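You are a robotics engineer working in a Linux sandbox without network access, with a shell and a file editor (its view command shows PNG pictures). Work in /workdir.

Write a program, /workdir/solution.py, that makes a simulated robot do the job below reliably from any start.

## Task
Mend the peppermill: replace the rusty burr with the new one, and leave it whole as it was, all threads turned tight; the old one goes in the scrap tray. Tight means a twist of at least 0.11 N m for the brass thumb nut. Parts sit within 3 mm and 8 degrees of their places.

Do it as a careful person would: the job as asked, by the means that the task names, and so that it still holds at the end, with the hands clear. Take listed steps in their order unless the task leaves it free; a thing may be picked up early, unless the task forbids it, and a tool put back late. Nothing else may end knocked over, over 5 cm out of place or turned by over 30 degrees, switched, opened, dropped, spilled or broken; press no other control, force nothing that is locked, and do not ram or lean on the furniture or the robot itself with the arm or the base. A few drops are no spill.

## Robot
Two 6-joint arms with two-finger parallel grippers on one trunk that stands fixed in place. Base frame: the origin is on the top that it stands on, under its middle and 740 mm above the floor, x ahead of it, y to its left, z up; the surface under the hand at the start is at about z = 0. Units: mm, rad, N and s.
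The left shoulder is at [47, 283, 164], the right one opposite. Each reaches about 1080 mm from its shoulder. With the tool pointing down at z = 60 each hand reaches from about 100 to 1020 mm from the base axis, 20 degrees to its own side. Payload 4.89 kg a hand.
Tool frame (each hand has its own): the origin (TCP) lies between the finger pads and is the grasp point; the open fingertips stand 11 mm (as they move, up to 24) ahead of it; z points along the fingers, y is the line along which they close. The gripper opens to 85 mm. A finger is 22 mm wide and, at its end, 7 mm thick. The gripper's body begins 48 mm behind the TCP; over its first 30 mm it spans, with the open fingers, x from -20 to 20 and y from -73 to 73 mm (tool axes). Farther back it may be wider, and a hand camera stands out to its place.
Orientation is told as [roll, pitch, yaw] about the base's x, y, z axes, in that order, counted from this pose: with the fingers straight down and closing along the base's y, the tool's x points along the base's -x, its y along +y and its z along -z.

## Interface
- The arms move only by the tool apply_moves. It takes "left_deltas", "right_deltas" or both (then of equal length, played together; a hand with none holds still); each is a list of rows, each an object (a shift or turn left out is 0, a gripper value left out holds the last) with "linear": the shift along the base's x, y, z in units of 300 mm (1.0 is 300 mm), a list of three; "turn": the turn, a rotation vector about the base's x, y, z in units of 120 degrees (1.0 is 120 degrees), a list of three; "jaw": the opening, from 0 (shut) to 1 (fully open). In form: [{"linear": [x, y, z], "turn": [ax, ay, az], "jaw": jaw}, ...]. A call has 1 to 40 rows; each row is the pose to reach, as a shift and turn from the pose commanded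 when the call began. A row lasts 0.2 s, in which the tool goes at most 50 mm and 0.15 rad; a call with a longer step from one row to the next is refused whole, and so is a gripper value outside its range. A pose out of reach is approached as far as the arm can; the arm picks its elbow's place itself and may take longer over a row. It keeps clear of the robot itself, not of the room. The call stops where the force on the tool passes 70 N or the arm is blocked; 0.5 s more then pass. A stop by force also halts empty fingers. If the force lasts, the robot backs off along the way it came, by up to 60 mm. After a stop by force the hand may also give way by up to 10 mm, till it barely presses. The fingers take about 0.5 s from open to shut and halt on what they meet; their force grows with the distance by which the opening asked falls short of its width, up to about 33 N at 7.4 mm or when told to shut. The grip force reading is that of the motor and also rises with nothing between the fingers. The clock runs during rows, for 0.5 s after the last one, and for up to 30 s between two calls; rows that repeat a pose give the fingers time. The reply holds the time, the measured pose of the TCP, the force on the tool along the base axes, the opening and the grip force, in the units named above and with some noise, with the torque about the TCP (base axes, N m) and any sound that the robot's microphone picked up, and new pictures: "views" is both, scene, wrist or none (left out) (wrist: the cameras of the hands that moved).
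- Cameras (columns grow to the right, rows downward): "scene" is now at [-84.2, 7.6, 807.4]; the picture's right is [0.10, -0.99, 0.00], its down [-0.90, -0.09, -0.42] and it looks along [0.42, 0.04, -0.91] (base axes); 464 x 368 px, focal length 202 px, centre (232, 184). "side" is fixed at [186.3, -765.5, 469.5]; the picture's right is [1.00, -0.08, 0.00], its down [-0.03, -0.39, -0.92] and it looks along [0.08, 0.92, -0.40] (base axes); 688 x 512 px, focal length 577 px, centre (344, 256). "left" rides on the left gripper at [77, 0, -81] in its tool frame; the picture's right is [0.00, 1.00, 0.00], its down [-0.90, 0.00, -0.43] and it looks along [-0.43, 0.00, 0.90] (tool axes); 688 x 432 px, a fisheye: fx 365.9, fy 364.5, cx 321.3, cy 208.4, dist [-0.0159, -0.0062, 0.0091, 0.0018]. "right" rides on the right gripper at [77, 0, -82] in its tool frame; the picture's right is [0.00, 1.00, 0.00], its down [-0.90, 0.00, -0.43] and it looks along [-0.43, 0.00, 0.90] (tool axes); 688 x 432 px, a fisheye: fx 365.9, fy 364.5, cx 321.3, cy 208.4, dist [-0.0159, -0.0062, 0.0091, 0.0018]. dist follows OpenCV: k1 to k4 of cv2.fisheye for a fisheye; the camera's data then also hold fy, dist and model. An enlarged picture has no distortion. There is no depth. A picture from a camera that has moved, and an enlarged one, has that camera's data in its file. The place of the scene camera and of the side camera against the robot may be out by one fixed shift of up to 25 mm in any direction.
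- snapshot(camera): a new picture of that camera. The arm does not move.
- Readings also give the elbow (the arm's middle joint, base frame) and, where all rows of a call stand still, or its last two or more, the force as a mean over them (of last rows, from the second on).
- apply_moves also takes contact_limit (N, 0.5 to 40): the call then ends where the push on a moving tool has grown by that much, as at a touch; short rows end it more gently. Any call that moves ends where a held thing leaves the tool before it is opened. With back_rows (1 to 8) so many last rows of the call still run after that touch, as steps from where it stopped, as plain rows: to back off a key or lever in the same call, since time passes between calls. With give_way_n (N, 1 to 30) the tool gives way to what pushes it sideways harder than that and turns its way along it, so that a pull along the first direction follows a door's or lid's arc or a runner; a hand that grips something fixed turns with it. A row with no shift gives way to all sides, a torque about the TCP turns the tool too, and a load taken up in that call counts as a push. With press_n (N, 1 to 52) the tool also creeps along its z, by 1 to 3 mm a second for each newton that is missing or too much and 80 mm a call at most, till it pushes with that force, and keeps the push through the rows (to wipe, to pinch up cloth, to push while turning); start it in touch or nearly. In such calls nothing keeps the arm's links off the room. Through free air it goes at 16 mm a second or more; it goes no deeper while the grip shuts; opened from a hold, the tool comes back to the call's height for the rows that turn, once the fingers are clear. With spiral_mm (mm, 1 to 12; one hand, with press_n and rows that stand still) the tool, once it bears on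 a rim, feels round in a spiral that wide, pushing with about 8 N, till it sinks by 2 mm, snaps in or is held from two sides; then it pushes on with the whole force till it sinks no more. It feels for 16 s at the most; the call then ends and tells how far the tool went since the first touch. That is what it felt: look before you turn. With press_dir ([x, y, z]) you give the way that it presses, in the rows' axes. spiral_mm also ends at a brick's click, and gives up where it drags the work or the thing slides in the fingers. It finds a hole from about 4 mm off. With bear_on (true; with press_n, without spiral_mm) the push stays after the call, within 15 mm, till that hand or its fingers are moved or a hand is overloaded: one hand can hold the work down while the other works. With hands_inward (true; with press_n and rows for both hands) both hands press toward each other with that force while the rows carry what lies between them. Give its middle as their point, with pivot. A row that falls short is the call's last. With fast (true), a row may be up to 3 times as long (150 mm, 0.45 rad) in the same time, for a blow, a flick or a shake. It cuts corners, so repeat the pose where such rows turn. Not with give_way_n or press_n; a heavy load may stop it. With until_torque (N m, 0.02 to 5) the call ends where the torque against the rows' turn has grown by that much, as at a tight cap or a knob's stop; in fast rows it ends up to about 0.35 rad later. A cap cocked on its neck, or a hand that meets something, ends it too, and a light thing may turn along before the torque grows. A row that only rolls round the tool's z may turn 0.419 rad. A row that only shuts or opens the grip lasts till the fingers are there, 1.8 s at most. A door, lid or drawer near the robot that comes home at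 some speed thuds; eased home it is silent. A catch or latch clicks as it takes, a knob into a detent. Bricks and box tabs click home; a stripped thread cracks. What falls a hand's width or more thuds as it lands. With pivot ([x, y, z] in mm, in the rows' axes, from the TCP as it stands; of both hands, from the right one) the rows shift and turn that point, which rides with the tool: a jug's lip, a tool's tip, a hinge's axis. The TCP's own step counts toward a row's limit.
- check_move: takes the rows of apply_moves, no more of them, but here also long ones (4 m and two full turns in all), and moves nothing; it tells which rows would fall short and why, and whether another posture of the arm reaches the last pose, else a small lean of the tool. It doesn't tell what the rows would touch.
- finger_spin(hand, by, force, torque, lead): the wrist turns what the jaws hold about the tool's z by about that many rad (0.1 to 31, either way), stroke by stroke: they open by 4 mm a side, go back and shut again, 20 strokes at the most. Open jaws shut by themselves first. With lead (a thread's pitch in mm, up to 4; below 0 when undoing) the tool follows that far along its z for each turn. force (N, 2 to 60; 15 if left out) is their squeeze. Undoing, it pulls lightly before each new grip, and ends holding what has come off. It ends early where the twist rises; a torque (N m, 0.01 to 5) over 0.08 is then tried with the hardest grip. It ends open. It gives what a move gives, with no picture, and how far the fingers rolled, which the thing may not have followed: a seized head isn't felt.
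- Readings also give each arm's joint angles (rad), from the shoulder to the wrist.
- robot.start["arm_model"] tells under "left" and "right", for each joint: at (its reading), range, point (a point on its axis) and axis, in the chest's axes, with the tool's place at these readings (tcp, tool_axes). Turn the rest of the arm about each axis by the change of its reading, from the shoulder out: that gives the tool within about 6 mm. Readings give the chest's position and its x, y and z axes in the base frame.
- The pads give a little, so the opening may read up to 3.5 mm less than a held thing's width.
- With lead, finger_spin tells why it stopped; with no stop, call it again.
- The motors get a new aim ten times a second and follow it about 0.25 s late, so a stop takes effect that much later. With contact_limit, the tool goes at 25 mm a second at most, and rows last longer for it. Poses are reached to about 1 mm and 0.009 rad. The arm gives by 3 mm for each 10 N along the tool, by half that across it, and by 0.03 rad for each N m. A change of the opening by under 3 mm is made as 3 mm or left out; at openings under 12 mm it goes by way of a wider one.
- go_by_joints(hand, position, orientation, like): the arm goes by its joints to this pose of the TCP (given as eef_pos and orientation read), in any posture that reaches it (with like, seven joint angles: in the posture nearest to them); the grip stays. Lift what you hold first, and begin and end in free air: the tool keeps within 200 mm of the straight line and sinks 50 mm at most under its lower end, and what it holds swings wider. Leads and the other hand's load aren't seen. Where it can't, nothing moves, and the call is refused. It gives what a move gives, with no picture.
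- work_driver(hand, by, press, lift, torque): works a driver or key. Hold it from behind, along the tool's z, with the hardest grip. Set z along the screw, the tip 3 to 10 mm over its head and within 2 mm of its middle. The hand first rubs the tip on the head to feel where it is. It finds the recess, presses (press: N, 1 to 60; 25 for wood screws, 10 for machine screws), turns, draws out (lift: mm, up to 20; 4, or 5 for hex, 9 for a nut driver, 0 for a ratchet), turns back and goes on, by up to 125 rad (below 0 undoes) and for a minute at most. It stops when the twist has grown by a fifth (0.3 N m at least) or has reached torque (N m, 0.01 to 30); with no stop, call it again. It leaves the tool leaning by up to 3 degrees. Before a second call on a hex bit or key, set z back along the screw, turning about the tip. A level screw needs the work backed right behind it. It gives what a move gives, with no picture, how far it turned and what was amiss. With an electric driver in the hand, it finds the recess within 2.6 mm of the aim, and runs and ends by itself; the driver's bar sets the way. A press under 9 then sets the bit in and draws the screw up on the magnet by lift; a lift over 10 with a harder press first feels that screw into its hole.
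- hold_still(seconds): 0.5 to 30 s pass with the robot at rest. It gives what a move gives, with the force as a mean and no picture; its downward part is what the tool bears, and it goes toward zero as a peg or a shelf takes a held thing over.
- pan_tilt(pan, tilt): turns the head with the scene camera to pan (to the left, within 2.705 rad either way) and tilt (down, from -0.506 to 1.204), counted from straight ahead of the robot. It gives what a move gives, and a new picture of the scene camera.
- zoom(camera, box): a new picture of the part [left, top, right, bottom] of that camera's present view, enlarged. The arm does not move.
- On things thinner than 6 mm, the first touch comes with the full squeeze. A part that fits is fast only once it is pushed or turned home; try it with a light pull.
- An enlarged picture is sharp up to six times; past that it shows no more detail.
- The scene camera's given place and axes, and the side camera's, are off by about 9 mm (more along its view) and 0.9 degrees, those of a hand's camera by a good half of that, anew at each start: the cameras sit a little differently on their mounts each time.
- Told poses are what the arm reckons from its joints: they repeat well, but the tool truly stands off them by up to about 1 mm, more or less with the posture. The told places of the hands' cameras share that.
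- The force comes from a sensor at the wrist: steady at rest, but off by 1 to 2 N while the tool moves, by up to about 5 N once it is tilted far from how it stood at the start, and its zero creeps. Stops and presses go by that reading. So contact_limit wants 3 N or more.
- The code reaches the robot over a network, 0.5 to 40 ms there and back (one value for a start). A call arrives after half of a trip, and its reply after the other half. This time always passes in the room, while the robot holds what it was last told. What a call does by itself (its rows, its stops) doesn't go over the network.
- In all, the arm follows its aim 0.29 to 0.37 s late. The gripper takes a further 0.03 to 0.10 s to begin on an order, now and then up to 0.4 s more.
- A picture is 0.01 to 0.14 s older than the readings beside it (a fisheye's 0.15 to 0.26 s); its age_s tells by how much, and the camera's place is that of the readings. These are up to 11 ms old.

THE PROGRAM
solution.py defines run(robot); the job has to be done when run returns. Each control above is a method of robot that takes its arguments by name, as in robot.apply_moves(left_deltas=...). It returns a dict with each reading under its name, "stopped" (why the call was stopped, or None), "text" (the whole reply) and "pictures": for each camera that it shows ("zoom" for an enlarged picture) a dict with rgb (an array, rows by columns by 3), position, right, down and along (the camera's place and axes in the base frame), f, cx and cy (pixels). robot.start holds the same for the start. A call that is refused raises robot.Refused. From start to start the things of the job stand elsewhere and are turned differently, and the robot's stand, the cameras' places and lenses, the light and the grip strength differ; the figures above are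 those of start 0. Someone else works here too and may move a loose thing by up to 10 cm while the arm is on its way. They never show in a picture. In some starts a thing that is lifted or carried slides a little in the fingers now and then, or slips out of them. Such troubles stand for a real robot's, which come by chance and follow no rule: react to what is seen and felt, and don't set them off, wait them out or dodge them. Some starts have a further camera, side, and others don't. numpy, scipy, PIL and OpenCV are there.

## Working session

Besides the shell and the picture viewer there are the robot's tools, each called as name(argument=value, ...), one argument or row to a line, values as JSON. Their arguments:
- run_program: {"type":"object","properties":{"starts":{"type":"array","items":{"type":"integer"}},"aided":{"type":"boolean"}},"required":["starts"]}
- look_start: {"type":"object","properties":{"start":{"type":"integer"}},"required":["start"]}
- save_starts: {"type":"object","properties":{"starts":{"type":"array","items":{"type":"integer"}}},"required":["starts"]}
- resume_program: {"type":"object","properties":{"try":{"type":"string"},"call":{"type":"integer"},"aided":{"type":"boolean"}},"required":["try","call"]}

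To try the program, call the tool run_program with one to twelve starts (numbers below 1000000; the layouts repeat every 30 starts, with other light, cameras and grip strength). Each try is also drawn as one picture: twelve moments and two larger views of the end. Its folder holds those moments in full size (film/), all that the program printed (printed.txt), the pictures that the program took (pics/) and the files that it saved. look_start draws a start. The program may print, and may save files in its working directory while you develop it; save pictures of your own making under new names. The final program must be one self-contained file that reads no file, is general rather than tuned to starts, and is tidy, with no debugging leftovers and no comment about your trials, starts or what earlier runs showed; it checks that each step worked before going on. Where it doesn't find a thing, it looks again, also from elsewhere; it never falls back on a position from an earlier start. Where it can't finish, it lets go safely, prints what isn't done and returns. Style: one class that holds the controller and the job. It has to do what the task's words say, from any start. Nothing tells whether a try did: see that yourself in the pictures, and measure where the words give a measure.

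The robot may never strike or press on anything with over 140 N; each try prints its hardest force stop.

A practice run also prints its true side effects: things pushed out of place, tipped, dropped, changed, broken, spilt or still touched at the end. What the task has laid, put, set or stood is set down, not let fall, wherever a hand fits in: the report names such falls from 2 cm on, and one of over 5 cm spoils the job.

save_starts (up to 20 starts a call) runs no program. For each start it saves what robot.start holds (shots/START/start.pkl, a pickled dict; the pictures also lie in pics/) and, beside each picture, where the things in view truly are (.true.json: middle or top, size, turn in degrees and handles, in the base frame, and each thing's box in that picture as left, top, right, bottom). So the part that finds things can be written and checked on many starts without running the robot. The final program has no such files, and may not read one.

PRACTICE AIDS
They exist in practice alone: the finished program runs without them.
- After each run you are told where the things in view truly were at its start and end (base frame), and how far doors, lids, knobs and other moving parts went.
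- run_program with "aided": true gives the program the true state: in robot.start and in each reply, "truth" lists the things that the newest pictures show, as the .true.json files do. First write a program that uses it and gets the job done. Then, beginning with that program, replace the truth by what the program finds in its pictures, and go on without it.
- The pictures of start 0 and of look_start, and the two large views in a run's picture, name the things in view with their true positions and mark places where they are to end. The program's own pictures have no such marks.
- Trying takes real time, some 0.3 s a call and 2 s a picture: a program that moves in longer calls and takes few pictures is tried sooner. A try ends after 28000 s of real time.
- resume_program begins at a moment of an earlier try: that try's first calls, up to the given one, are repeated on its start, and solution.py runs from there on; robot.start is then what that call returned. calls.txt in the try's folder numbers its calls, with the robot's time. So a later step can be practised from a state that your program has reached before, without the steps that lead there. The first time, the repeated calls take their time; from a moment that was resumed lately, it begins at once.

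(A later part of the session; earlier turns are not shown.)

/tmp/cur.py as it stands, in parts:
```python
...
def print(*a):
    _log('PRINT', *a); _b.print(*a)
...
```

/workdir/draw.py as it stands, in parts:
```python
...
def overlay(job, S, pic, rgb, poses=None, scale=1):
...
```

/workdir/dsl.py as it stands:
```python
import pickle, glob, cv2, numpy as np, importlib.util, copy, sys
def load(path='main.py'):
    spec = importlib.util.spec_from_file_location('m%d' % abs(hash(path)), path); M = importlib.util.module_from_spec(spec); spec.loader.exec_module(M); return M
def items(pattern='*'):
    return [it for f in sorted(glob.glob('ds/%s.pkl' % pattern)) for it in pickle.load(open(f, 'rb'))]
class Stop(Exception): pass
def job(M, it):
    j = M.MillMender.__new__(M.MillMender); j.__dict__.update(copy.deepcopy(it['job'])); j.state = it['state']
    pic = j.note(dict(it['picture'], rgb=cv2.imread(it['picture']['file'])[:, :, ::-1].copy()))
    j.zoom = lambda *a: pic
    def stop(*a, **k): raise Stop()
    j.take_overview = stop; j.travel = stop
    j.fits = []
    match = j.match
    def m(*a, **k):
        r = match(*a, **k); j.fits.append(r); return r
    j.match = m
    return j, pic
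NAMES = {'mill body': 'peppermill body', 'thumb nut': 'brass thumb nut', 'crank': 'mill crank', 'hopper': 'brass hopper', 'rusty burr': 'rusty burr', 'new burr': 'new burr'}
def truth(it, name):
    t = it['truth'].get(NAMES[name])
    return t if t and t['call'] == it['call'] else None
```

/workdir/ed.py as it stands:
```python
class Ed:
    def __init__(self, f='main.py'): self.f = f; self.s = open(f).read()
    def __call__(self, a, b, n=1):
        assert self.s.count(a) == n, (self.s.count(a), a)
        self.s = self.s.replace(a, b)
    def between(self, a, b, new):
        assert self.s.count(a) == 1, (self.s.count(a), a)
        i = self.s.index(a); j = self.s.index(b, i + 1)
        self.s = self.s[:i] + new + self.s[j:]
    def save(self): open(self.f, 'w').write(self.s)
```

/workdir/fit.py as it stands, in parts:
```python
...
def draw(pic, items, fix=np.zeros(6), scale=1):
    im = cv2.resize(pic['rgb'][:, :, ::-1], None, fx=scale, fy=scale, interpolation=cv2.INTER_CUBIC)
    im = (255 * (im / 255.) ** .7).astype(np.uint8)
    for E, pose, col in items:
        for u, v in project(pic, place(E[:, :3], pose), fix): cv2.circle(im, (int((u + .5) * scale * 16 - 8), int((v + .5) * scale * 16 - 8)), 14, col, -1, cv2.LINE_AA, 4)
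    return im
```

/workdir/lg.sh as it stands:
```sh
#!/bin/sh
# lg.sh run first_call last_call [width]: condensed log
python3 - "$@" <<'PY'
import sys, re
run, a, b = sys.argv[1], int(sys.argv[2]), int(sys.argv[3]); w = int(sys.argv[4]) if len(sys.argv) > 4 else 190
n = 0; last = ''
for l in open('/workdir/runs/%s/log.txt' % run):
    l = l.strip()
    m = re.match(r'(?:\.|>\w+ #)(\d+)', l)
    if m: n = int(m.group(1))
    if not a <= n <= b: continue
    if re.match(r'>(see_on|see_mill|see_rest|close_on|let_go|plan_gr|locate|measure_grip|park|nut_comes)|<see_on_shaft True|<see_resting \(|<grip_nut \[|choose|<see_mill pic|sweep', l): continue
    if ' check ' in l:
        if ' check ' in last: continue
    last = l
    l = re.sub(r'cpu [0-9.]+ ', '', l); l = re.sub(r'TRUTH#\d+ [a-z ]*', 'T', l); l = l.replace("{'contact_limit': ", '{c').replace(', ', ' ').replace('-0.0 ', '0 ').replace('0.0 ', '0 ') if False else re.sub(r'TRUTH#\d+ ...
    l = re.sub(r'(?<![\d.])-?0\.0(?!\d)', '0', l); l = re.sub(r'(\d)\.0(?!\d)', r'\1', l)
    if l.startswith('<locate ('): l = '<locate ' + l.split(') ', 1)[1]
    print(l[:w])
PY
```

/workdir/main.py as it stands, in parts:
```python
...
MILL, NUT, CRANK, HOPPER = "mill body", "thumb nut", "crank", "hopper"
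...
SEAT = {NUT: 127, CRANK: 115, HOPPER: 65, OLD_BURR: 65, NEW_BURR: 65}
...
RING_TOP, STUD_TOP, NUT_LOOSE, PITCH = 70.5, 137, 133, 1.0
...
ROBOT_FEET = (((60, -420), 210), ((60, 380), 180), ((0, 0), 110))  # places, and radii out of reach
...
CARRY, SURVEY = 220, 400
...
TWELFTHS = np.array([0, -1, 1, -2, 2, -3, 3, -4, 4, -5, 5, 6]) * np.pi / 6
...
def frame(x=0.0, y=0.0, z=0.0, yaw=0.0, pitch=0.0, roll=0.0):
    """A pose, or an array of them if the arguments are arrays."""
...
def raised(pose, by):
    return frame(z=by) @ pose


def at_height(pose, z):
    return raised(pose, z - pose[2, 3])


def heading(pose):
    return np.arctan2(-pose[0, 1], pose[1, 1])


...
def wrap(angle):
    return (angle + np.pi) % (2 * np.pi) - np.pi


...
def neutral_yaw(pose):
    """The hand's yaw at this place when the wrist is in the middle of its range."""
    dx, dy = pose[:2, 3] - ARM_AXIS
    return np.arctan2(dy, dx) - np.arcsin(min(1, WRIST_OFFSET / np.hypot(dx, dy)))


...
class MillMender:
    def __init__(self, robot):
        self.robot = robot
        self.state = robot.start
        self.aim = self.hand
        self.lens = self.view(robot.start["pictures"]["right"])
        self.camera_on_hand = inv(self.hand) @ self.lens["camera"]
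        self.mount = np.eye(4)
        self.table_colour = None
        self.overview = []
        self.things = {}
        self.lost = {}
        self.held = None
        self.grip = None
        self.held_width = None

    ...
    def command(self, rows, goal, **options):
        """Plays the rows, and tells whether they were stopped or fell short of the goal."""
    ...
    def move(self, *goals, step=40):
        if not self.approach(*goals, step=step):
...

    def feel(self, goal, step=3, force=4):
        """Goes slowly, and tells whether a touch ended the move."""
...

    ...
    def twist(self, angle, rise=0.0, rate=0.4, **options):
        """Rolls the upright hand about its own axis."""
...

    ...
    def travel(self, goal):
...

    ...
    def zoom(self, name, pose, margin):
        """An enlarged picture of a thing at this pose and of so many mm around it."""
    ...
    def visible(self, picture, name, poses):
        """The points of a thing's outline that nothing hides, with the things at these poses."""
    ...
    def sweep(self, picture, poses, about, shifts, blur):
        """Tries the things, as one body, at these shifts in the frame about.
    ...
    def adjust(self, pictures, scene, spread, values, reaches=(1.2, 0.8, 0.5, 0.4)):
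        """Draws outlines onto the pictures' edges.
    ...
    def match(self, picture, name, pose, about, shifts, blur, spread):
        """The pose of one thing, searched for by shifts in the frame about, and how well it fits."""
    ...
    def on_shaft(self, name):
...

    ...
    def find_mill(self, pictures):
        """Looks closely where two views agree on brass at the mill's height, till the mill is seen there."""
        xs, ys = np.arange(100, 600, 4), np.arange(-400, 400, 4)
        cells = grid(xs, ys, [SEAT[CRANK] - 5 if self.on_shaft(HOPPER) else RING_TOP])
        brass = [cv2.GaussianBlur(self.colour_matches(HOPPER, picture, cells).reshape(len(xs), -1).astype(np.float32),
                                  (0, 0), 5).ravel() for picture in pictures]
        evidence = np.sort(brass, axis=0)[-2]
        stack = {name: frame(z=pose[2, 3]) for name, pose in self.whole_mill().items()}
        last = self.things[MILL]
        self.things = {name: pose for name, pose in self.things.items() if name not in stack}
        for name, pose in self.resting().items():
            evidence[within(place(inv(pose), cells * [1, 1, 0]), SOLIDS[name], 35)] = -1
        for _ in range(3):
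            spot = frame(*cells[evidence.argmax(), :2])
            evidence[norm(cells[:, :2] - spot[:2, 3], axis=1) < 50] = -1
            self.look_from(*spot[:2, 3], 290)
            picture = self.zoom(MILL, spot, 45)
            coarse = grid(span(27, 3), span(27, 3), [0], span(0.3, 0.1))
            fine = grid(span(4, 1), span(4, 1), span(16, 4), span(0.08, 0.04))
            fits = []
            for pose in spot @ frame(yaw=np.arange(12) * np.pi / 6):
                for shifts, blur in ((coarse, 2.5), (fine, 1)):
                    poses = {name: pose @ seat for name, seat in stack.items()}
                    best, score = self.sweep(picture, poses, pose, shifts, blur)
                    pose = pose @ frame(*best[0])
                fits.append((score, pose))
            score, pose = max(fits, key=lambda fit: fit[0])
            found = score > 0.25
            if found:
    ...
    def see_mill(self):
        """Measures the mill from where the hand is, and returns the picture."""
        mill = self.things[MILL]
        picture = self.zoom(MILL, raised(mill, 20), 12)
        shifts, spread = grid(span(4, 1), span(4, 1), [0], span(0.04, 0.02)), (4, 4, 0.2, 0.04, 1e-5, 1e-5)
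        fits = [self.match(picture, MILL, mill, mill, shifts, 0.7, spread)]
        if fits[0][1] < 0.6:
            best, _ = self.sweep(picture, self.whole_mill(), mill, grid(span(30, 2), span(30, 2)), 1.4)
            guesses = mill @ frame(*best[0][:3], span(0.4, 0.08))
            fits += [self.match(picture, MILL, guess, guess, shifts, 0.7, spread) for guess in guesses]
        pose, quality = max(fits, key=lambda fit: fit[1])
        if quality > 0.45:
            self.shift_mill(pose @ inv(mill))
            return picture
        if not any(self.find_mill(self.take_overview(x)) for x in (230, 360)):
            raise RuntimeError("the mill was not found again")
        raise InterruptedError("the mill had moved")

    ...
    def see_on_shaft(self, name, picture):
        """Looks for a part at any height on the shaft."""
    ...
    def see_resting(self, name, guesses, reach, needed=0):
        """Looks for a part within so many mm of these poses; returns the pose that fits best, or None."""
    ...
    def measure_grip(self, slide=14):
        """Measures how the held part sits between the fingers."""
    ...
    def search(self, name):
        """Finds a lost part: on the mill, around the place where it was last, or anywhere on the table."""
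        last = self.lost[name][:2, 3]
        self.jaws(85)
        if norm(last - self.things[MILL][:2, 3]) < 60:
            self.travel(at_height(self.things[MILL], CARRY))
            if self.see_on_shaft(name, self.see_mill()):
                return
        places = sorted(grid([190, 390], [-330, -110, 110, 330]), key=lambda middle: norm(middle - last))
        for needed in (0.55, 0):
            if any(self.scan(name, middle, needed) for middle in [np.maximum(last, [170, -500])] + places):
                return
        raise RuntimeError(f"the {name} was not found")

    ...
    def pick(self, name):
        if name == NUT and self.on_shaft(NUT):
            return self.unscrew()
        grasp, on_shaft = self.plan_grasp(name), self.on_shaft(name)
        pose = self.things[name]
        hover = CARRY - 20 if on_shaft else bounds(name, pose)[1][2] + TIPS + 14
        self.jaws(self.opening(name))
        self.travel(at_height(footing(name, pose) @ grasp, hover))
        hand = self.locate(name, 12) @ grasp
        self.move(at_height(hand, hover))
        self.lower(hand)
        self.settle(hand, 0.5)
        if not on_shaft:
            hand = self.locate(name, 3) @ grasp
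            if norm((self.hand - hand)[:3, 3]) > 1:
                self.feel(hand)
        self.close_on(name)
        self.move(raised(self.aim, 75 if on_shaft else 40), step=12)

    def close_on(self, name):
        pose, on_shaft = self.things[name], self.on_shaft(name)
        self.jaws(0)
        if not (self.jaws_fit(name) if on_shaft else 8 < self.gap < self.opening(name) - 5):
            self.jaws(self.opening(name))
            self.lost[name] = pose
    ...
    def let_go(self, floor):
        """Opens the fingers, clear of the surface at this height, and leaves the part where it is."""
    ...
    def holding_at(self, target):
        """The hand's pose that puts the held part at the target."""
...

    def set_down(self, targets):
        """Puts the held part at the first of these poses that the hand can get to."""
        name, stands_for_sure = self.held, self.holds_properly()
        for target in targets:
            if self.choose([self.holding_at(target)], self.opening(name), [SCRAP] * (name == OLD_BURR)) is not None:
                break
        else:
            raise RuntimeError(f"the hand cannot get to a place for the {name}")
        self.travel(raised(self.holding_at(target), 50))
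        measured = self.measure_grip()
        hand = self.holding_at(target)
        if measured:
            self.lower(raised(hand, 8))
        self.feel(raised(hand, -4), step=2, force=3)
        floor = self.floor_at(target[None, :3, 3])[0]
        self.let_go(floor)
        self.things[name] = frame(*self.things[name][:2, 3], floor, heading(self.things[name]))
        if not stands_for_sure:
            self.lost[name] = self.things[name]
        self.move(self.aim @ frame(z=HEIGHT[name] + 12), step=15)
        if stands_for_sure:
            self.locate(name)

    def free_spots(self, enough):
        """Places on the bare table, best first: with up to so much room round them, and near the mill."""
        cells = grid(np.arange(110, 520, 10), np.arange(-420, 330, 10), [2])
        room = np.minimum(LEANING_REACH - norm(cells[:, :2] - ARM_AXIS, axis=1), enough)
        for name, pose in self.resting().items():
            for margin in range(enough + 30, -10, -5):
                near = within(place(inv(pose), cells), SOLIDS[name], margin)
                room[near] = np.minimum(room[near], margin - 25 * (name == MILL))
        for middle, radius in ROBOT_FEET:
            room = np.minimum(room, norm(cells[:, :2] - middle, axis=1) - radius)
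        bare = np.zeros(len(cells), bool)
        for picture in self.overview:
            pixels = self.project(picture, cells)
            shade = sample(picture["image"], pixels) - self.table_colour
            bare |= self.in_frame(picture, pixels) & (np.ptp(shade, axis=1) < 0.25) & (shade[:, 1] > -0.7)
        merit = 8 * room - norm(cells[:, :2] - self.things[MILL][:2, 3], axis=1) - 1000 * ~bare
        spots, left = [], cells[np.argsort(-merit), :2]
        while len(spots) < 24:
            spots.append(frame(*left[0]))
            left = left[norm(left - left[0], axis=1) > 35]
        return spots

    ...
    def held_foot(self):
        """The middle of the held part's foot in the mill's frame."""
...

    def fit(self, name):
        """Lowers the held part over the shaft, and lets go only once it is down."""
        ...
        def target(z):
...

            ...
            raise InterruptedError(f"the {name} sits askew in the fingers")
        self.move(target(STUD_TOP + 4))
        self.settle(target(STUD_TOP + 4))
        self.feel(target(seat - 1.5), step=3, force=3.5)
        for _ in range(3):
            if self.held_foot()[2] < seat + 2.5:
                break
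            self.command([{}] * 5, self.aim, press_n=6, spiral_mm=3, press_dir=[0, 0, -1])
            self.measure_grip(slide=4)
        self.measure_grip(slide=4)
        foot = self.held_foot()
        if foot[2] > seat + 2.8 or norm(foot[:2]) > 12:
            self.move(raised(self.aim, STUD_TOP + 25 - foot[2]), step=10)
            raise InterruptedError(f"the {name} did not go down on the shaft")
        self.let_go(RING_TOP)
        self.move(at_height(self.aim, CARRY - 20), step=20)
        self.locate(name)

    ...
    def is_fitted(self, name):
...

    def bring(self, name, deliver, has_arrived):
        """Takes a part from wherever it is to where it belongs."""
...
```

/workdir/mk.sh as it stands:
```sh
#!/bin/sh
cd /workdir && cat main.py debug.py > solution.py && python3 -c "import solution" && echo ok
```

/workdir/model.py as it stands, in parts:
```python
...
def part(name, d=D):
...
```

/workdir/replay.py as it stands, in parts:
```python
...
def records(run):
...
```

```bash
cd /workdir && python3 - <<'EOF'
from ed import Ed
rep = Ed()
rep.between('    def match(self, picture', '    # Finding things', '''    def match(self, picture, name, pose, about, shifts, blur, spread):
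        """The pose of one thing, searched for by shifts in the frame about, and how well it fits."""
        poses = {name: pose}
        if name == MILL and self.is_seated(HOPPER):  # it hides the mill's clearest edges, so its own are used
            poses[HOPPER] = raised(pose, SEAT[HOPPER])

        def scene(values):
            return self.mount, {other: about @ frame(*values) @ inv(about) @ poses[other] for other in poses}

        starts = [np.zeros(6)] + self.sweep(picture, poses, about, shifts, blur)[0]
        fits = [self.adjust([picture], scene, np.array(spread, float), start) for start in starts]
        values, quality = max(fits, key=lambda fit: fit[1] - 0.005 * norm(fit[0] / spread))
        return scene(values)[1][name], quality

''')
rep('''    def whole_mill(self):''', '''    def is_seated(self, name):
        seat = NUT_LOOSE if name == NUT else SEAT[name]
        return self.on_shaft(name) and (self.things[name] - self.things[MILL])[2, 3] < seat + 2

    def whole_mill(self):''')
rep.between('    def is_fitted(self, name):', '    def bring(self', '''    def is_fitted(self, name):
        return self.is_seated(name) and (name != HOPPER or abs(self.skew(self.things[name])) < 0.08)

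''')
rep('''    def shift_mill(self, motion):''', '''    def skew(self, pose):
        """The angle from the mill's x axis, either way along it, to that of a part."""
        return wrap(2 * heading(inv(self.things[MILL]) @ pose)) / 2

    def shift_mill(self, motion):''')
rep.save()
EOF
cat > t17.py <<'EOF'
from dsl import *
from numpy.linalg import inv, norm
M = load()
its = [it for it in items(sys.argv[1]) if it['stack'][0] == 'see_mill' and truth(it, 'mill body')]
rows = []
for it in its:
    j, pic = job(M, it); t = truth(it, 'mill body')
    try: j.see_mill()
    except Stop: print('LOST', it['run'], it['call'], max(f[1] for f in j.fits)); continue
    q = max(f[1] for f in j.fits); e = j.things[M.MILL][:2, 3] - t['centre'][:2]
    tops = [n for n in (M.NUT, M.CRANK, M.HOPPER, M.NEW_BURR, M.OLD_BURR) if n != j.held and j.on_shaft(n)]
    q2 = 1; dz = 0
    if tops and it['stack'][1] in ('locate', 'search'):
        j.fits.clear(); ok = j.see_on_shaft(tops[0], pic); q2 = max(f[1] for f in j.fits); tt = truth(it, tops[0])
        if not ok: print('NOT SEEN', it['run'], it['call'], tops[0], q2, tt)
        elif tt and tops[0] != M.CRANK: dz = (j.things[tops[0]] - j.things[M.MILL])[2, 3] - tt['foot_top_z'][0]
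    rows.append((it['run'], it['call'], j.is_seated(M.HOPPER), e, q, q2, dz))
med = {run: np.median([r[3] for r in rows if r[0] == run], axis=0) for run in {r[0] for r in rows}}
for hop in (False, True):
    a = np.array([[norm(r[3] - med[r[0]]), *r[4:]] for r in rows if r[2] == hop])
    print(hop, len(a), 'err', np.percentile(a[:, 0], [50, 95, 100]).round(2), 'q', np.percentile(a[:, 1], [0, 2, 50]).round(2), 'q part', np.percentile(a[:, 2], [0, 2, 10]).round(2), 'dz', np.percentile(a[:, 3], [0, 5, 95, 100]).round(2))
print([(r[0], r[1], (r[3] - med[r[0]]).round(1)) for r in rows if norm(r[3] - med[r[0]]) > 1.3])
print([(r[0], r[1], round(r[4], 2)) for r in rows if r[4] < 0.56])
EOF
time python3 t17.py '044*'; cat ds/b.log | tail -8
```

```text
NOT SEEN 044_start101 241 new burr 0.5555555555555556 {'name': 'new burr', 'centre': [464.0, -109.0, 79.0], 'size': [32.0, 32.0, 27.0], 'yaw': -94.0, 'tilt': 0, 'foot_top_z': [65.0, 92.0], 'call': 241}
False 41 err [0.26 0.66 0.79] q [0.51 0.66 0.78] q part [0.56 0.58 0.64] dz [-0.69 -0.39  2.12  2.42]
True 118 err [0.26 0.91 1.17] q [0.55 0.57 0.71] q part [0.58 0.69 0.84] dz [-0.4  -0.03  0.78  1.19]
[]
[('044_start101', 241, np.float64(0.51)), ('044_start101', 307, np.float64(0.55)), ('044_start82', 292, np.float64(0.55))]
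035_start70 85
035_start74 55
035_start79 75
043_start80 52
043_start81 49
043_start82 18
043_start83 51
043_start84 56
real	3m24.891s
user	3m19.844s
sys	0m1.527s
```

```bash
cd /workdir && cat > t18.py <<'EOF'
from dsl import *
import replay, draw
M = load()
it = [i for i in items('044_start84')][-1]
recs = replay.records('044_start84')
it = dict(it, state=recs[153][2], picture=recs[154][2]['pictures']['zoom'])
j, pic = job(M, it)
g = M.frame(216.9, -50.3, 77.5, *np.radians([-85.2, 89.9, -0.1]))
print(j.see_resting(M.NUT, [g], 7), [f[1] for f in j.fits], len(j.visible(pic, M.NUT, {M.NUT: g})))
cv2.imwrite('v/a.png', draw.overlay(j, M, pic, cv2.imread(it['picture']['file'])[:, :, ::-1], {M.NUT: g}))
EOF
python3 t18.py
```

```text
None [np.float64(0.39361598573882006)] 58
```

View /workdir/v/a.png

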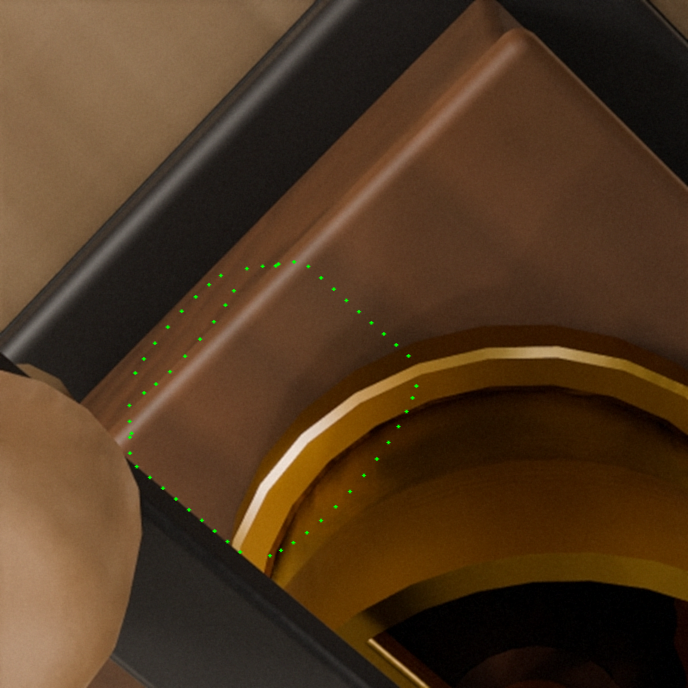

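```bash
cd /workdir && python3 - <<'EOF'
from ed import Ed
rep = Ed()
# search on the shaft from two sides
rep('''        if norm(last - self.things[MILL][:2, 3]) < 60:
            self.travel(at_height(self.things[MILL], CARRY))
            if self.see_on_shaft(name, self.see_mill()):
                return
''', '''        if norm(last - self.things[MILL][:2, 3]) < 60:
            for turn in (0.6, -0.6):
                mill = self.things[MILL]
                self.travel(frame(*mill[:2, 3], CARRY, neutral_yaw(mill) + turn))
                picture = self.zoom(name, raised(mill, SEAT[name]), 20)
                if self.see_on_shaft(name, picture) or self.see_on_shaft(name, self.see_mill()):
                    return
''')
rep('''        if quality > 0.45:
            self.shift_mill''', '''        if quality > 0.4:
            self.shift_mill''')
# heading of a mill without its crank
rep('''        last = self.things[MILL]
        self.things = {''', '''        last = self.things[MILL]
        yaws = heading(last) + TWELFTHS[:12 if CRANK in stack else 3]  # without the crank, all sides look alike
        self.things = {''')
rep('for pose in spot @ frame(yaw=np.arange(12) * np.pi / 6):', 'for pose in spot @ frame(yaw=yaws):')
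# guarded lift
rep('''        self.close_on(name)
        self.move(raised(self.aim, 75 if on_shaft else 40), step=12)
''', '''        self.close_on(name)
        gripped = self.aim
        if self.feel(raised(gripped, 75 if on_shaft else 40), step=8, force=7):
            self.feel(gripped)
            self.let_go(-np.inf)
            self.lost[name] = self.things[name]
            raise InterruptedError(f"the {name} did not come up freely")
''')
# failed spots
rep('''        self.lost = {}
        self.held = None
''', '''        self.lost = {}
        self.shunned = list(ROBOT_FEET)
        self.held = None
''')
rep('for middle, radius in ROBOT_FEET:', 'for middle, radius in self.shunned:')
rep('''        self.travel(raised(self.holding_at(target), 50))
        measured = self.measure_grip()
''', '''        self.shunned.append((target[:2, 3], 0))  # till the place has proved to be free
        self.travel(raised(self.holding_at(target), 50))
        measured = self.measure_grip()
''')
rep('''        self.let_go(floor)
        self.things[name] = frame(''', '''        self.let_go(floor)
        self.shunned.pop()
        self.things[name] = frame(''')
# fit
rep('''        for _ in range(3):
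            if self.held_foot()[2] < seat + 2.5:
                break
            self.command([{}] * 5, self.aim, press_n=6, spiral_mm=3, press_dir=[0, 0, -1])
            self.measure_grip(slide=4)
        self.measure_grip(slide=4)
''', '''        self.measure_grip(slide=4)
        for _ in range(3):
            if self.held_foot()[2] < seat + 2.5:
                break
            self.command([{}] * 5, self.aim, press_n=6, spiral_mm=3, press_dir=[0, 0, -1])
            self.measure_grip(slide=4)
''')
rep('''        self.let_go(RING_TOP)
        self.move(at_height(self.aim, CARRY - 20), step=20)
''', '''        skew = self.skew(self.hand @ self.grip)
        if name == HOPPER and abs(skew) > 0.03:
            self.twist(-skew, rate=0.03, until_torque=0.1)
        self.let_go(RING_TOP)
        self.move(at_height(self.aim, CARRY - 20), step=20)
''')
rep.save()
EOF
sed -n '/def let_go/,/def holding_at/p' main.py; tail -3 ds/b.log
```

```text
    def let_go(self, floor):
        """Opens the fingers, clear of the surface at this height, and leaves the part where it is."""
        lowest = place(self.hand, fill(fingers(self.opening(self.held))))[:, 2].min()
        if lowest < floor + 0.7:
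            self.move(raised(self.aim, floor + 1 - lowest))
        name, self.held = self.held, None
        self.things[name] = self.hand @ self.grip
        self.jaws(self.opening(name))

    def holding_at(self, target):
043_start82 18
043_start83 51
043_start84 56
```

```bash
cd /workdir && ./mk.sh && awk 'length > 120' main.py; python3 -c "import solution" && cp main.py v/main_v8.py
```

```text
ok
```

run_program(
  starts=[84,97,100,82,102,103,104,105,106,107,108,109],
  aided=true,
)

```text
start 84: the program ran to its end; ended at 852 s after 562 calls; force stops 0; side effects: none; picture: runs/045_start84/film.png
truly, at the start (base frame, mm): peppermill body middle [217.0, -21.0, 69.0], turned -85.0 degrees; new burr middle [233.0, -274.0, 19.0], turned -84.0 degrees; brass hopper middle [217.0, -21.0, 89.0], turned -85.0 degrees; mill crank middle [219.0, -52.0, 130.0], turned -85.0 degrees; brass thumb nut middle [217.0, -21.0, 137.0], turned -85.0 degrees; rusty burr middle [217.0, -21.0, 79.0], turned -85.0 degrees; mill scrap top [193.0, 261.0, 4.0], turned -107.0 degrees; peppermill leaflet middle [464.0, 2.0, 133.0], turned -94.0 degrees
truly, at the end (base frame, mm): peppermill body middle [215.0, -22.0, 69.0], turned -100.0 degrees; new burr middle [215.0, -22.0, 79.0], turned -100.0 degrees; brass hopper middle [214.0, -22.0, 89.0], turned -100.0 degrees; mill crank middle [209.0, -52.0, 130.0], turned -102.0 degrees; brass thumb nut middle [215.0, -22.0, 136.0], turned 169.0 degrees; rusty burr middle [203.0, 262.0, 18.0], turned -44.0 degrees; mill scrap top [193.0, 261.0, 4.0], turned -107.0 degrees; peppermill leaflet middle [464.0, 2.0, 133.0], turned -94.0 degrees; blue spares tray middle [233.0, -274.0, 6.0], turned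 -84.0 degrees; scrap tray middle [193.0, 261.0, 11.0], turned -107.0 degrees
the rusty burr slipped out of the fingers; trying again
the rusty burr slipped out of the fingers; trying again
the thumb nut slipped out of the fingers; trying again
The mill is mended.

start 97: the program ran to its end; ended at 942 s after 597 calls; force stops 0; side effects: none; picture: runs/045_start97/film.png
truly, at the start (base frame, mm): peppermill body middle [296.0, -23.0, 69.0], turned -52.0 degrees; new burr middle [246.0, -329.0, 19.0], turned -65.0 degrees; brass hopper middle [296.0, -23.0, 89.0], turned -52.0 degrees; mill crank middle [315.0, -47.0, 130.0], turned -52.0 degrees; brass thumb nut middle [296.0, -23.0, 137.0], turned -52.0 degrees; rusty burr middle [296.0, -23.0, 79.0], turned -52.0 degrees; mill scrap top [262.0, 328.0, 4.0], turned -123.0 degrees; peppermill leaflet middle [493.0, -78.0, 133.0], turned -90.0 degrees
truly, at the end (base frame, mm): peppermill body middle [295.0, -24.0, 69.0], turned -50.0 degrees; new burr middle [295.0, -24.0, 79.0], turned -49.0 degrees; brass hopper middle [295.0, -25.0, 89.0], turned -51.0 degrees; mill crank middle [315.0, -47.0, 130.0], turned -51.0 degrees; brass thumb nut middle [295.0, -24.0, 136.0], turned -19.0 degrees; rusty burr middle [262.0, 328.0, 18.0], turned -78.0 degrees; mill scrap top [262.0, 328.0, 4.0], turned -123.0 degrees; peppermill leaflet middle [493.0, -78.0, 133.0], turned -90.0 degrees; blue spares tray middle [246.0, -329.0, 6.0], turned -65.0 degrees; scrap tray middle [262.0, 328.0, 11.0], turned -123.0 degrees
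Stopped: the nut did not come tight on a straight crank. Not done: tighten the thumb nut.

start 100: the program ran to its end; ended at 684 s after 431 calls; force stops 0; side effects: none; picture: runs/045_start100/film.png
truly, at the start (base frame, mm): peppermill body middle [268.0, -164.0, 69.0], turned -27.0 degrees; new burr middle [234.0, -333.0, 19.0], turned -103.0 degrees; brass hopper middle [268.0, -164.0, 89.0], turned -27.0 degrees; mill crank middle [295.0, -178.0, 130.0], turned -27.0 degrees; brass thumb nut middle [268.0, -164.0, 137.0], turned -27.0 degrees; rusty burr middle [268.0, -164.0, 79.0], turned -27.0 degrees; mill scrap top [166.0, 167.0, 4.0], turned -72.0 degrees; peppermill leaflet middle [477.0, -104.0, 133.0], turned -89.0 degrees
truly, at the end (base frame, mm): peppermill body middle [267.0, -165.0, 69.0], turned -27.0 degrees; new burr middle [267.0, -165.0, 79.0], turned -27.0 degrees; brass hopper middle [267.0, -165.0, 89.0], turned -27.0 degrees; mill crank middle [294.0, -178.0, 130.0], turned -27.0 degrees; brass thumb nut middle [267.0, -165.0, 136.0], turned -3.0 degrees; rusty burr middle [166.0, 167.0, 18.0], turned -77.0 degrees; mill scrap top [166.0, 167.0, 4.0], turned -72.0 degrees; peppermill leaflet middle [477.0, -104.0, 133.0], turned -89.0 degrees; blue spares tray middle [234.0, -333.0, 6.0], turned -103.0 degrees; scrap tray middle [166.0, 167.0, 11.0], turned -72.0 degrees
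The mill is mended.

start 82: the program ran to its end; ended at 675 s after 412 calls; force stops 0; side effects: none; picture: runs/045_start82/film.png
truly, at the start (base frame, mm): peppermill body middle [164.0, 48.0, 69.0], turned -35.0 degrees; new burr middle [223.0, -324.0, 19.0], turned -72.0 degrees; brass hopper middle [164.0, 48.0, 89.0], turned -35.0 degrees; mill crank middle [189.0, 30.0, 130.0], turned -35.0 degrees; brass thumb nut middle [164.0, 48.0, 137.0], turned -35.0 degrees; rusty burr middle [164.0, 48.0, 79.0], turned -35.0 degrees; mill scrap top [317.0, 292.0, 4.0], turned -63.0 degrees; peppermill leaflet middle [435.0, -79.0, 133.0], turned -90.0 degrees; scrap tray middle [317.0, 292.0, 11.0], turned -63.0 degrees
truly, at the end (base frame, mm): peppermill body middle [162.0, 48.0, 69.0], turned -35.0 degrees; new burr middle [162.0, 48.0, 79.0], turned -35.0 degrees; brass hopper middle [162.0, 48.0, 89.0], turned -34.0 degrees; mill crank middle [187.0, 31.0, 130.0], turned -35.0 degrees; brass thumb nut middle [162.0, 48.0, 136.0], turned 1.0 degrees; rusty burr middle [317.0, 293.0, 18.0], turned -49.0 degrees; mill scrap top [317.0, 292.0, 4.0], turned -63.0 degrees; peppermill leaflet middle [435.0, -79.0, 133.0], turned -90.0 degrees; scrap tray middle [317.0, 292.0, 11.0], turned -63.0 degrees
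the rusty burr slipped out of the fingers; trying again
The mill is mended.

start 102: the program ran to its end; ended at 761 s after 422 calls; force stops 0; side effects: none; picture: runs/045_start102/film.png
truly, at the start (base frame, mm): peppermill body middle [395.0, 34.0, 69.0], turned -134.0 degrees; new burr middle [304.0, -289.0, 19.0], turned -96.0 degrees; brass hopper middle [395.0, 34.0, 89.0], turned -134.0 degrees; mill crank middle [374.0, 11.0, 130.0], turned -134.0 degrees; brass thumb nut middle [395.0, 34.0, 137.0], turned -134.0 degrees; rusty burr middle [395.0, 34.0, 79.0], turned -134.0 degrees; mill scrap top [304.0, 317.0, 4.0], turned -84.0 degrees; peppermill leaflet middle [601.0, 4.0, 133.0], turned -85.0 degrees; scrap tray middle [304.0, 317.0, 11.0], turned -84.0 degrees
truly, at the end (base frame, mm): peppermill body middle [396.0, 33.0, 69.0], turned -134.0 degrees; new burr middle [396.0, 33.0, 79.0], turned -133.0 degrees; brass hopper middle [396.0, 33.0, 89.0], turned -134.0 degrees; mill crank middle [375.0, 11.0, 130.0], turned -134.0 degrees; brass thumb nut middle [396.0, 33.0, 136.0], turned -172.0 degrees; rusty burr middle [305.0, 316.0, 18.0], turned -77.0 degrees; mill scrap top [304.0, 317.0, 4.0], turned -84.0 degrees; peppermill leaflet middle [601.0, 4.0, 133.0], turned -85.0 degrees; scrap tray middle [304.0, 317.0, 11.0], turned -84.0 degrees; blue spares tray middle [303.0, -289.0, 6.0], turned -96.0 degrees
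the crank slipped out of the fingers; trying again
The mill is mended.

start 103: the program ran to its end; ended at 621 s after 394 calls; force stops 0; side effects: none; picture: runs/045_start103/film.png
truly, at the start (base frame, mm): peppermill body middle [285.0, -1.0, 69.0], turned -134.0 degrees; new burr middle [251.0, -347.0, 19.0], turned -104.0 degrees; brass hopper middle [285.0, -1.0, 89.0], turned -134.0 degrees; mill crank middle [264.0, -23.0, 130.0], turned -134.0 degrees; brass thumb nut middle [285.0, -1.0, 137.0], turned -134.0 degrees; rusty burr middle [285.0, -1.0, 79.0], turned -134.0 degrees; mill scrap top [402.0, 269.0, 4.0], turned -91.0 degrees; peppermill leaflet middle [542.0, -105.0, 133.0], turned -85.0 degrees; scrap tray middle [402.0, 269.0, 11.0], turned -91.0 degrees
truly, at the end (base frame, mm): peppermill body middle [284.0, -1.0, 69.0], turned -134.0 degrees; new burr middle [284.0, 0.0, 79.0], turned -134.0 degrees; brass hopper middle [284.0, 0.0, 89.0], turned -134.0 degrees; mill crank middle [264.0, -23.0, 130.0], turned -134.0 degrees; brass thumb nut middle [284.0, -1.0, 136.0], turned -179.0 degrees; rusty burr middle [402.0, 268.0, 18.0], turned -77.0 degrees; mill scrap top [402.0, 269.0, 4.0], turned -91.0 degrees; peppermill leaflet middle [542.0, -105.0, 133.0], turned -85.0 degrees; scrap tray middle [402.0, 269.0, 11.0], turned -91.0 degrees; blue spares tray middle [251.0, -347.0, 6.0], turned -104.0 degrees
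The mill is mended.

start 104: the program ran to its end; ended at 624 s after 387 calls; force stops 0; side effects: none; picture: runs/045_start104/film.png
truly, at the start (base frame, mm): peppermill body middle [341.0, 38.0, 69.0], turned -124.0 degrees; new burr middle [276.0, -285.0, 19.0], turned -82.0 degrees; brass hopper middle [341.0, 38.0, 89.0], turned -124.0 degrees; mill crank middle [324.0, 13.0, 130.0], turned -124.0 degrees; brass thumb nut middle [341.0, 38.0, 137.0], turned -124.0 degrees; rusty burr middle [341.0, 38.0, 79.0], turned -124.0 degrees; mill scrap top [290.0, 325.0, 4.0], turned -65.0 degrees; peppermill leaflet middle [556.0, -15.0, 133.0], turned -98.0 degrees
truly, at the end (base frame, mm): peppermill body middle [340.0, 38.0, 69.0], turned -125.0 degrees; new burr middle [340.0, 38.0, 79.0], turned -124.0 degrees; brass hopper middle [340.0, 38.0, 89.0], turned -125.0 degrees; mill crank middle [323.0, 13.0, 130.0], turned -125.0 degrees; brass thumb nut middle [340.0, 38.0, 136.0], turned -162.0 degrees; rusty burr middle [291.0, 325.0, 18.0], turned -77.0 degrees; mill scrap top [290.0, 325.0, 4.0], turned -65.0 degrees; peppermill leaflet middle [556.0, -15.0, 133.0], turned -98.0 degrees; scrap tray middle [290.0, 325.0, 11.0], turned -65.0 degrees; blue spares tray middle [276.0, -285.0, 6.0], turned -82.0 degrees
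The mill is mended.

start 105: the program ran to its end; ended at 1128 s after 806 calls; force stops 0; side effects: none; picture: runs/045_start105/film.png
truly, at the start (base frame, mm): peppermill body middle [227.0, 40.0, 69.0], turned -107.0 degrees; new burr middle [229.0, -313.0, 19.0], turned -70.0 degrees; brass hopper middle [227.0, 40.0, 89.0], turned -107.0 degrees; mill crank middle [218.0, 10.0, 130.0], turned -107.0 degrees; brass thumb nut middle [227.0, 40.0, 137.0], turned -107.0 degrees; rusty burr middle [227.0, 40.0, 79.0], turned -107.0 degrees; mill scrap top [221.0, 284.0, 4.0], turned -71.0 degrees; peppermill leaflet middle [506.0, 12.0, 133.0], turned -89.0 degrees; scrap tray middle [221.0, 284.0, 11.0], turned -71.0 degrees
truly, at the end (base frame, mm): peppermill body middle [227.0, 39.0, 69.0], turned -107.0 degrees; new burr middle [228.0, 39.0, 79.0], turned -107.0 degrees; brass hopper middle [228.0, 39.0, 89.0], turned -107.0 degrees; mill crank middle [218.0, 9.0, 128.0], turned -107.0 degrees; brass thumb nut middle [180.0, -110.0, 10.0], turned -127.0 degrees; rusty burr middle [222.0, 284.0, 18.0], turned -77.0 degrees; mill scrap top [221.0, 284.0, 4.0], turned -71.0 degrees; peppermill leaflet middle [506.0, 12.0, 133.0], turned -89.0 degrees; scrap tray middle [221.0, 284.0, 11.0], turned -71.0 degrees; blue spares tray middle [229.0, -313.0, 6.0], turned -70.0 degrees
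Stopped: the crank could not be brought to its place. Not done: fit the crank, fit the thumb nut, tighten the thumb nut.

start 106: the program ran to its end; ended at 1257 s after 390 calls; force stops 0; side effects: none; picture: runs/045_start106/film.png
truly, at the start (base frame, mm): peppermill body middle [280.0, -9.0, 69.0], turned -51.0 degrees; new burr middle [380.0, -233.0, 19.0], turned -61.0 degrees; brass hopper middle [280.0, -9.0, 89.0], turned -51.0 degrees; mill crank middle [299.0, -33.0, 130.0], turned -51.0 degrees; brass thumb nut middle [280.0, -9.0, 137.0], turned -51.0 degrees; rusty burr middle [280.0, -9.0, 79.0], turned -51.0 degrees; mill scrap top [340.0, 219.0, 4.0], turned -67.0 degrees; peppermill leaflet middle [603.0, -122.0, 133.0], turned -88.0 degrees; blue spares tray middle [380.0, -233.0, 6.0], turned -61.0 degrees; scrap tray middle [340.0, 219.0, 11.0], turned -67.0 degrees
truly, at the end (base frame, mm): peppermill body middle [279.0, -9.0, 69.0], turned -51.0 degrees; new burr middle [379.0, -233.0, 19.0], turned -61.0 degrees; brass hopper middle [279.0, -8.0, 89.0], turned -51.0 degrees; mill crank middle [369.0, -178.0, 15.0], turned -48.0 degrees; brass thumb nut middle [401.0, 89.0, 10.0], turned -6.0 degrees; rusty burr middle [280.0, -9.0, 79.0], turned -51.0 degrees; mill scrap top [340.0, 219.0, 4.0], turned -67.0 degrees; scrap tray middle [340.0, 219.0, 11.0], turned -67.0 degrees
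the crank slipped out of the fingers; trying again
Stopped: the crank was not found. Not done: take off the crank, take off the hopper, scrap the rusty burr, fit the new burr, fit the hopper, fit the crank, fit the thumb nut, tighten the thumb nut.

start 107: the program ran to its end; ended at 713 s after 598 calls; force stops 0; side effects: none; picture: runs/045_start107/film.png
truly, at the start (base frame, mm): peppermill body middle [277.0, -76.0, 69.0], turned -83.0 degrees; new burr middle [203.0, -376.0, 19.0], turned -90.0 degrees; brass hopper middle [277.0, -76.0, 89.0], turned -83.0 degrees; mill crank middle [280.0, -107.0, 130.0], turned -83.0 degrees; brass thumb nut middle [277.0, -76.0, 137.0], turned -83.0 degrees; rusty burr middle [277.0, -76.0, 79.0], turned -83.0 degrees; mill scrap top [210.0, 242.0, 4.0], turned -113.0 degrees; peppermill leaflet middle [465.0, 6.0, 133.0], turned -94.0 degrees
truly, at the end (base frame, mm): peppermill body middle [276.0, -76.0, 69.0], turned -83.0 degrees; new burr middle [203.0, -376.0, 19.0], turned -90.0 degrees; brass hopper middle [130.0, -141.0, 24.0], turned -83.0 degrees; mill crank middle [171.0, 99.0, 15.0], turned -83.0 degrees; brass thumb nut middle [270.0, 81.0, 10.0], turned -66.0 degrees; rusty burr middle [210.0, 243.0, 18.0], turned -77.0 degrees; mill scrap top [210.0, 242.0, 4.0], turned -113.0 degrees; scrap tray middle [210.0, 242.0, 11.0], turned -113.0 degrees; peppermill leaflet middle [465.0, 6.0, 133.0], turned -94.0 degrees
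the arm did not get where it was sent; trying again
the hand cannot get at the new burr; trying again
Stopped: the new burr was not found. Not done: fit the new burr, fit the hopper, fit the crank, fit the thumb nut, tighten the thumb nut.
The hand is not clear: the arm did not get where it was sent.

start 108: the program ran to its end; ended at 624 s after 390 calls; force stops 0; side effects: none; picture: runs/045_start108/film.png
truly, at the start (base frame, mm): peppermill body middle [393.0, -78.0, 69.0], turned -121.0 degrees; new burr middle [336.0, -405.0, 19.0], turned -74.0 degrees; brass hopper middle [393.0, -78.0, 89.0], turned -121.0 degrees; mill crank middle [378.0, -105.0, 130.0], turned -121.0 degrees; brass thumb nut middle [393.0, -78.0, 137.0], turned -121.0 degrees; rusty burr middle [393.0, -78.0, 79.0], turned -121.0 degrees; mill scrap top [258.0, 121.0, 4.0], turned -98.0 degrees; peppermill leaflet middle [577.0, -108.0, 133.0], turned -91.0 degrees; blue spares tray middle [336.0, -405.0, 6.0], turned -74.0 degrees
truly, at the end (base frame, mm): peppermill body middle [393.0, -79.0, 69.0], turned -121.0 degrees; new burr middle [393.0, -79.0, 79.0], turned -121.0 degrees; brass hopper middle [393.0, -80.0, 89.0], turned -121.0 degrees; mill crank middle [376.0, -105.0, 130.0], turned -124.0 degrees; brass thumb nut middle [393.0, -79.0, 136.0], turned -136.0 degrees; rusty burr middle [259.0, 121.0, 18.0], turned -77.0 degrees; mill scrap top [258.0, 121.0, 4.0], turned -98.0 degrees; peppermill leaflet middle [577.0, -108.0, 133.0], turned -91.0 degrees; scrap tray middle [258.0, 121.0, 11.0], turned -98.0 degrees; blue spares tray middle [336.0, -405.0, 6.0], turned -74.0 degrees
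the hopper slipped out of the fingers; trying again
The mill is mended.

start 109: the program ran to its end; ended at 614 s after 428 calls; force stops 0; side effects: none; picture: runs/045_start109/film.png
truly, at the start (base frame, mm): peppermill body middle [152.0, 67.0, 69.0], turned -60.0 degrees; new burr middle [206.0, -333.0, 19.0], turned -63.0 degrees; brass hopper middle [152.0, 67.0, 89.0], turned -60.0 degrees; mill crank middle [167.0, 41.0, 130.0], turned -60.0 degrees; brass thumb nut middle [152.0, 67.0, 137.0], turned -60.0 degrees; rusty burr middle [152.0, 67.0, 79.0], turned -60.0 degrees; mill scrap top [176.0, 282.0, 4.0], turned -121.0 degrees; peppermill leaflet middle [452.0, -42.0, 133.0], turned -93.0 degrees
truly, at the end (base frame, mm): peppermill body middle [152.0, 67.0, 69.0], turned -60.0 degrees; new burr middle [151.0, 67.0, 79.0], turned -60.0 degrees; brass hopper middle [151.0, 67.0, 89.0], turned -60.0 degrees; mill crank middle [167.0, 41.0, 130.0], turned -60.0 degrees; brass thumb nut middle [152.0, 67.0, 136.0], turned -48.0 degrees; rusty burr middle [200.0, 283.0, 18.0], turned -120.0 degrees; mill scrap top [176.0, 282.0, 4.0], turned -121.0 degrees; scrap tray middle [176.0, 282.0, 11.0], turned -121.0 degrees; peppermill leaflet middle [452.0, -42.0, 133.0], turned -93.0 degrees
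The mill is mended.
```

```bash
cd /workdir && ./lg.sh 045_start97 335 450 | grep -v "^is_part.*True" | grep -v "^\.[0-9]* t[0-9]*  " | cut -c1-200 | head -70
```

```text
match pic#337 mill body [(294.8 -23.7 -0.4 | 128 0 0) 0.620]
match pic#337 thumb nut [(295.1 -23.7 132.9 | 128 -0.2 0.7) 0.909]
<locate T[296 -23] yaw -7 tilt 0 z [133 152] | est (295.1 -23.7 132.9 | 128 -0.2 0.7) err [-0.9 -0.7]
>tighten #337
>bring #337 thumb nut fit is_fitted
>measure_nut #337
match pic#341 mill body [(294.6 -23.6 -0.4 | 128 0 0) 0.546]
match pic#341 mill body [(294.7 -23.9 -0.3 | 103.8 0 0) 0.501]
match pic#341 mill body [(294.7 -23.9 -0.3 | 109 0 0) 0.508]
match pic#341 mill body [(294.7 -24 -0.3 | 115.3 0 0) 0.501]
match pic#341 mill body [(294.7 -23.9 -0.3 | 121.7 0 0) 0.545]
match pic#341 mill body [(294.7 -23.9 -0.3 | 125.9 0 0) 0.619]
match pic#341 mill body [(294.6 -23.6 -0.4 | 128 0 0) 0.546]
match pic#341 mill body [(294.7 -23.9 -0.3 | 129.7 0 0) 0.597]
match pic#341 mill body [(294.7 -23.9 -0.3 | 137.5 0 0) 0.528]
match pic#341 mill body [(294.7 -23.9 -0.3 | 140.5 0 0) 0.494]
match pic#341 mill body [(294.7 -23.9 -0.3 | 147.1 0 0) 0.498]
match pic#341 mill body [(294.7 -23.9 -0.3 | 151 0 0) 0.510]
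match pic#341 thumb nut [(295.2 -23.7 133.1 | 125.9 0.2 0.9) 0.905]
<locate T[296 -23] yaw -7 tilt 0 z [133 152] | est (295.2 -23.7 133.1 | 125.9 0.2 0.9) err [-0.8 -0.7]
<measure_nut 133.458 T[296 -23] yaw -7 tilt 0 z [133 152] | est (295.2 -23.7 133.1 | 125.9 0.2 0.9) err [-0.8 -0.7]
>run_down #341 133.458
>grip_nut #341 133.458 2.850
.344 t559 {c6} [293.7 -23.9 159.6] [-0.001 -0.006 -2.677] F [-0.4 0.7 0.5] Mz 0.01 gap 36
.352 t569 {'until_torque': 0.08} [295.6 -23.2 159.6] [0 -0.011 0.756] F [4.3 3 1.1] Mz 0.01 gap 24.8
.353 t572 {'until_torque': 0.08} [294.5 -24.2 158.5] [0.002 -0.002 -2.094] F [3.2 0.9 0.4] Mz 0.01 gap 24.8
>grip_nut #353 132.551 2.850
.364 t588 {'until_torque': 0.08} [294.5 -22.7 158.9] [0.005 -0.009 0.759] F [0.1 6.1 2] Mz 0 gap 24.8
.365 t591 {'until_torque': 0.08} [292.1 -24.3 157.7] [0 -0.009 -2.094] F [-5 -3.1 1.2] Mz 0.03 gap 24.8
>grip_nut #365 131.644 2.850
.376 t608 {'until_torque': 0.08} [293 -23.6 157.4] [0.003 -0.001 0.765] F [-3.6 2.9 0.7] Mz 0.02 gap 24.8
.377 t610 {'until_torque': 0.08} [294 -22.4 156.7] [-0.002 0.002 -2.087] F [-0.3 3.2 0.3] Mz 0.01 gap 24.8
>grip_nut #377 130.736 2.850
.388 t626 {'until_torque': 0.08} [294 -22.6 155.9] [0.003 0 0.759] F [-0.6 2.8 0.3] Mz 0.02 gap 24.8
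.389 t628 {'until_torque': 0.08} [293.5 -23.3 155.8] [-0.002 -0.003 -2.089] F [-0.6 3.3 0.8] Mz 0.01 gap 24.8
>grip_nut #389 129.829 2.850
.400 t644 {'until_torque': 0.08} [293.6 -23.2 155.9] [0 -0.003 0.761] F [-1.1 3.5 1.1] Mz 0.01 gap 24.5
.401 t646 {'until_torque': 0.08} [293.5 -23.1 155.3] [0.002 0 -2.087] F [-0.6 2.7 0.7] Mz 0.02 gap 24.5
>grip_nut #401 128.922 2.850
.412 t668 {'until_torque': 0.08} [293.6 -23.2 154.8] [0.002 -0.009 0.759] F [-0.8 4.9 0.6] Mz 0.02 gap 24.5
.413 t675 {'until_torque': 0.08} [293.7 -23.7 154.5] [0 -0.007 -2.093] F [-1.1 -0.7 0.3] Mz 0.01 gap 24.1
>grip_nut #413 128.015 2.850
.424 t697 {'until_torque': 0.08} [293.7 -23.5 153.5] [0 0.002 0.763] F [-0.7 0.4 0.3] Mz 0.02 gap 24.5
.425 t700 {'until_torque': 0.08} [293.7 -23.4 153.3] [-0.002 -0.001 -0.017] F [-0.3 -0.2 0.5] Mz -0.24 gap 24.1 !! stopped in row 12 (right hand): the torque grew by the amount asked; the co
>torque_up #425 127
>grip_nut #425 127 0.500
<torque_up 0.270 cpu 0
>bring #436 thumb nut fit is_fitted
>measure_nut #436
match pic#440 mill body [(293.8 -24.5 -0.3 | 127.9 0 0) 0.561]
match pic#440 mill body [(293.8 -24.5 -0.3 | 102.7 0 0) 0.473]
match pic#440 mill body [(293.8 -24.5 -0.3 | 108.5 0 0) 0.480]
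match pic#440 mill body [(293.8 -24.5 -0.3 | 111.1 0 0) 0.492]
match pic#440 mill body [(293.8 -24.5 -0.3 | 118.4 0 0) 0.496]
match pic#440 mill body [(293.8 -24.5 -0.3 | 123.1 0 0) 0.492]
match pic#440 mill body [(293.8 -24.5 -0.3 | 127.9 0 0) 0.557]
match pic#440 mill body [(293.9 -24.5 -0.3 | 129.9 0 0) 0.617]
match pic#440 mill body [(293.8 -24.5 -0.3 | 132 0 0) 0.559]
match pic#440 mill body [(293.8 -24.5 -0.3 | 137 0 0) 0.502]
match pic#440 mill body [(293.8 -24.5 -0.3 | 143.1 0 0) 0.489]
match pic#440 mill body [(293.8 -24.5 -0.3 | 151.3 0 0) 0.479]
match pic#440 thumb nut [(294.1 -24.3 127.8 | 129.9 0.5 0.6) 0.936]
<locate T[295 -23] yaw -17 tilt 0 z [127 146] | est (294.1 -24.3 127.8 | 129.9 0.5 0.6) err [-0.9 -1.3]
<measure_nut 128.100 T[295 -23] yaw -17 tilt 0 z [127 146] | est (294.1 -24.3 127.8 | 129.9 0.5 0.6) err [-0.9 -1.3]
>run_down #440 128.100
>grip_nut #440 128.100 2.850
.443 t734 {c6} [293.6 -24.8 154.1] [0 -0.007 -2.663] F [-0.7 -0.5 0.5] Mz 0 gap 36.4
.446 t737 {'until_torque': 0.08} [293.3 -24.2 154.2] [-0.002 -0.005 -2.672] F [-0.4 0.8 0.3] Mz -0.19 gap 24.1 !! stopped in row 2 (right hand): the torque grew by the amount asked; the comm
>torque_up #446 127
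>grip_nut #446 127 0.500
```

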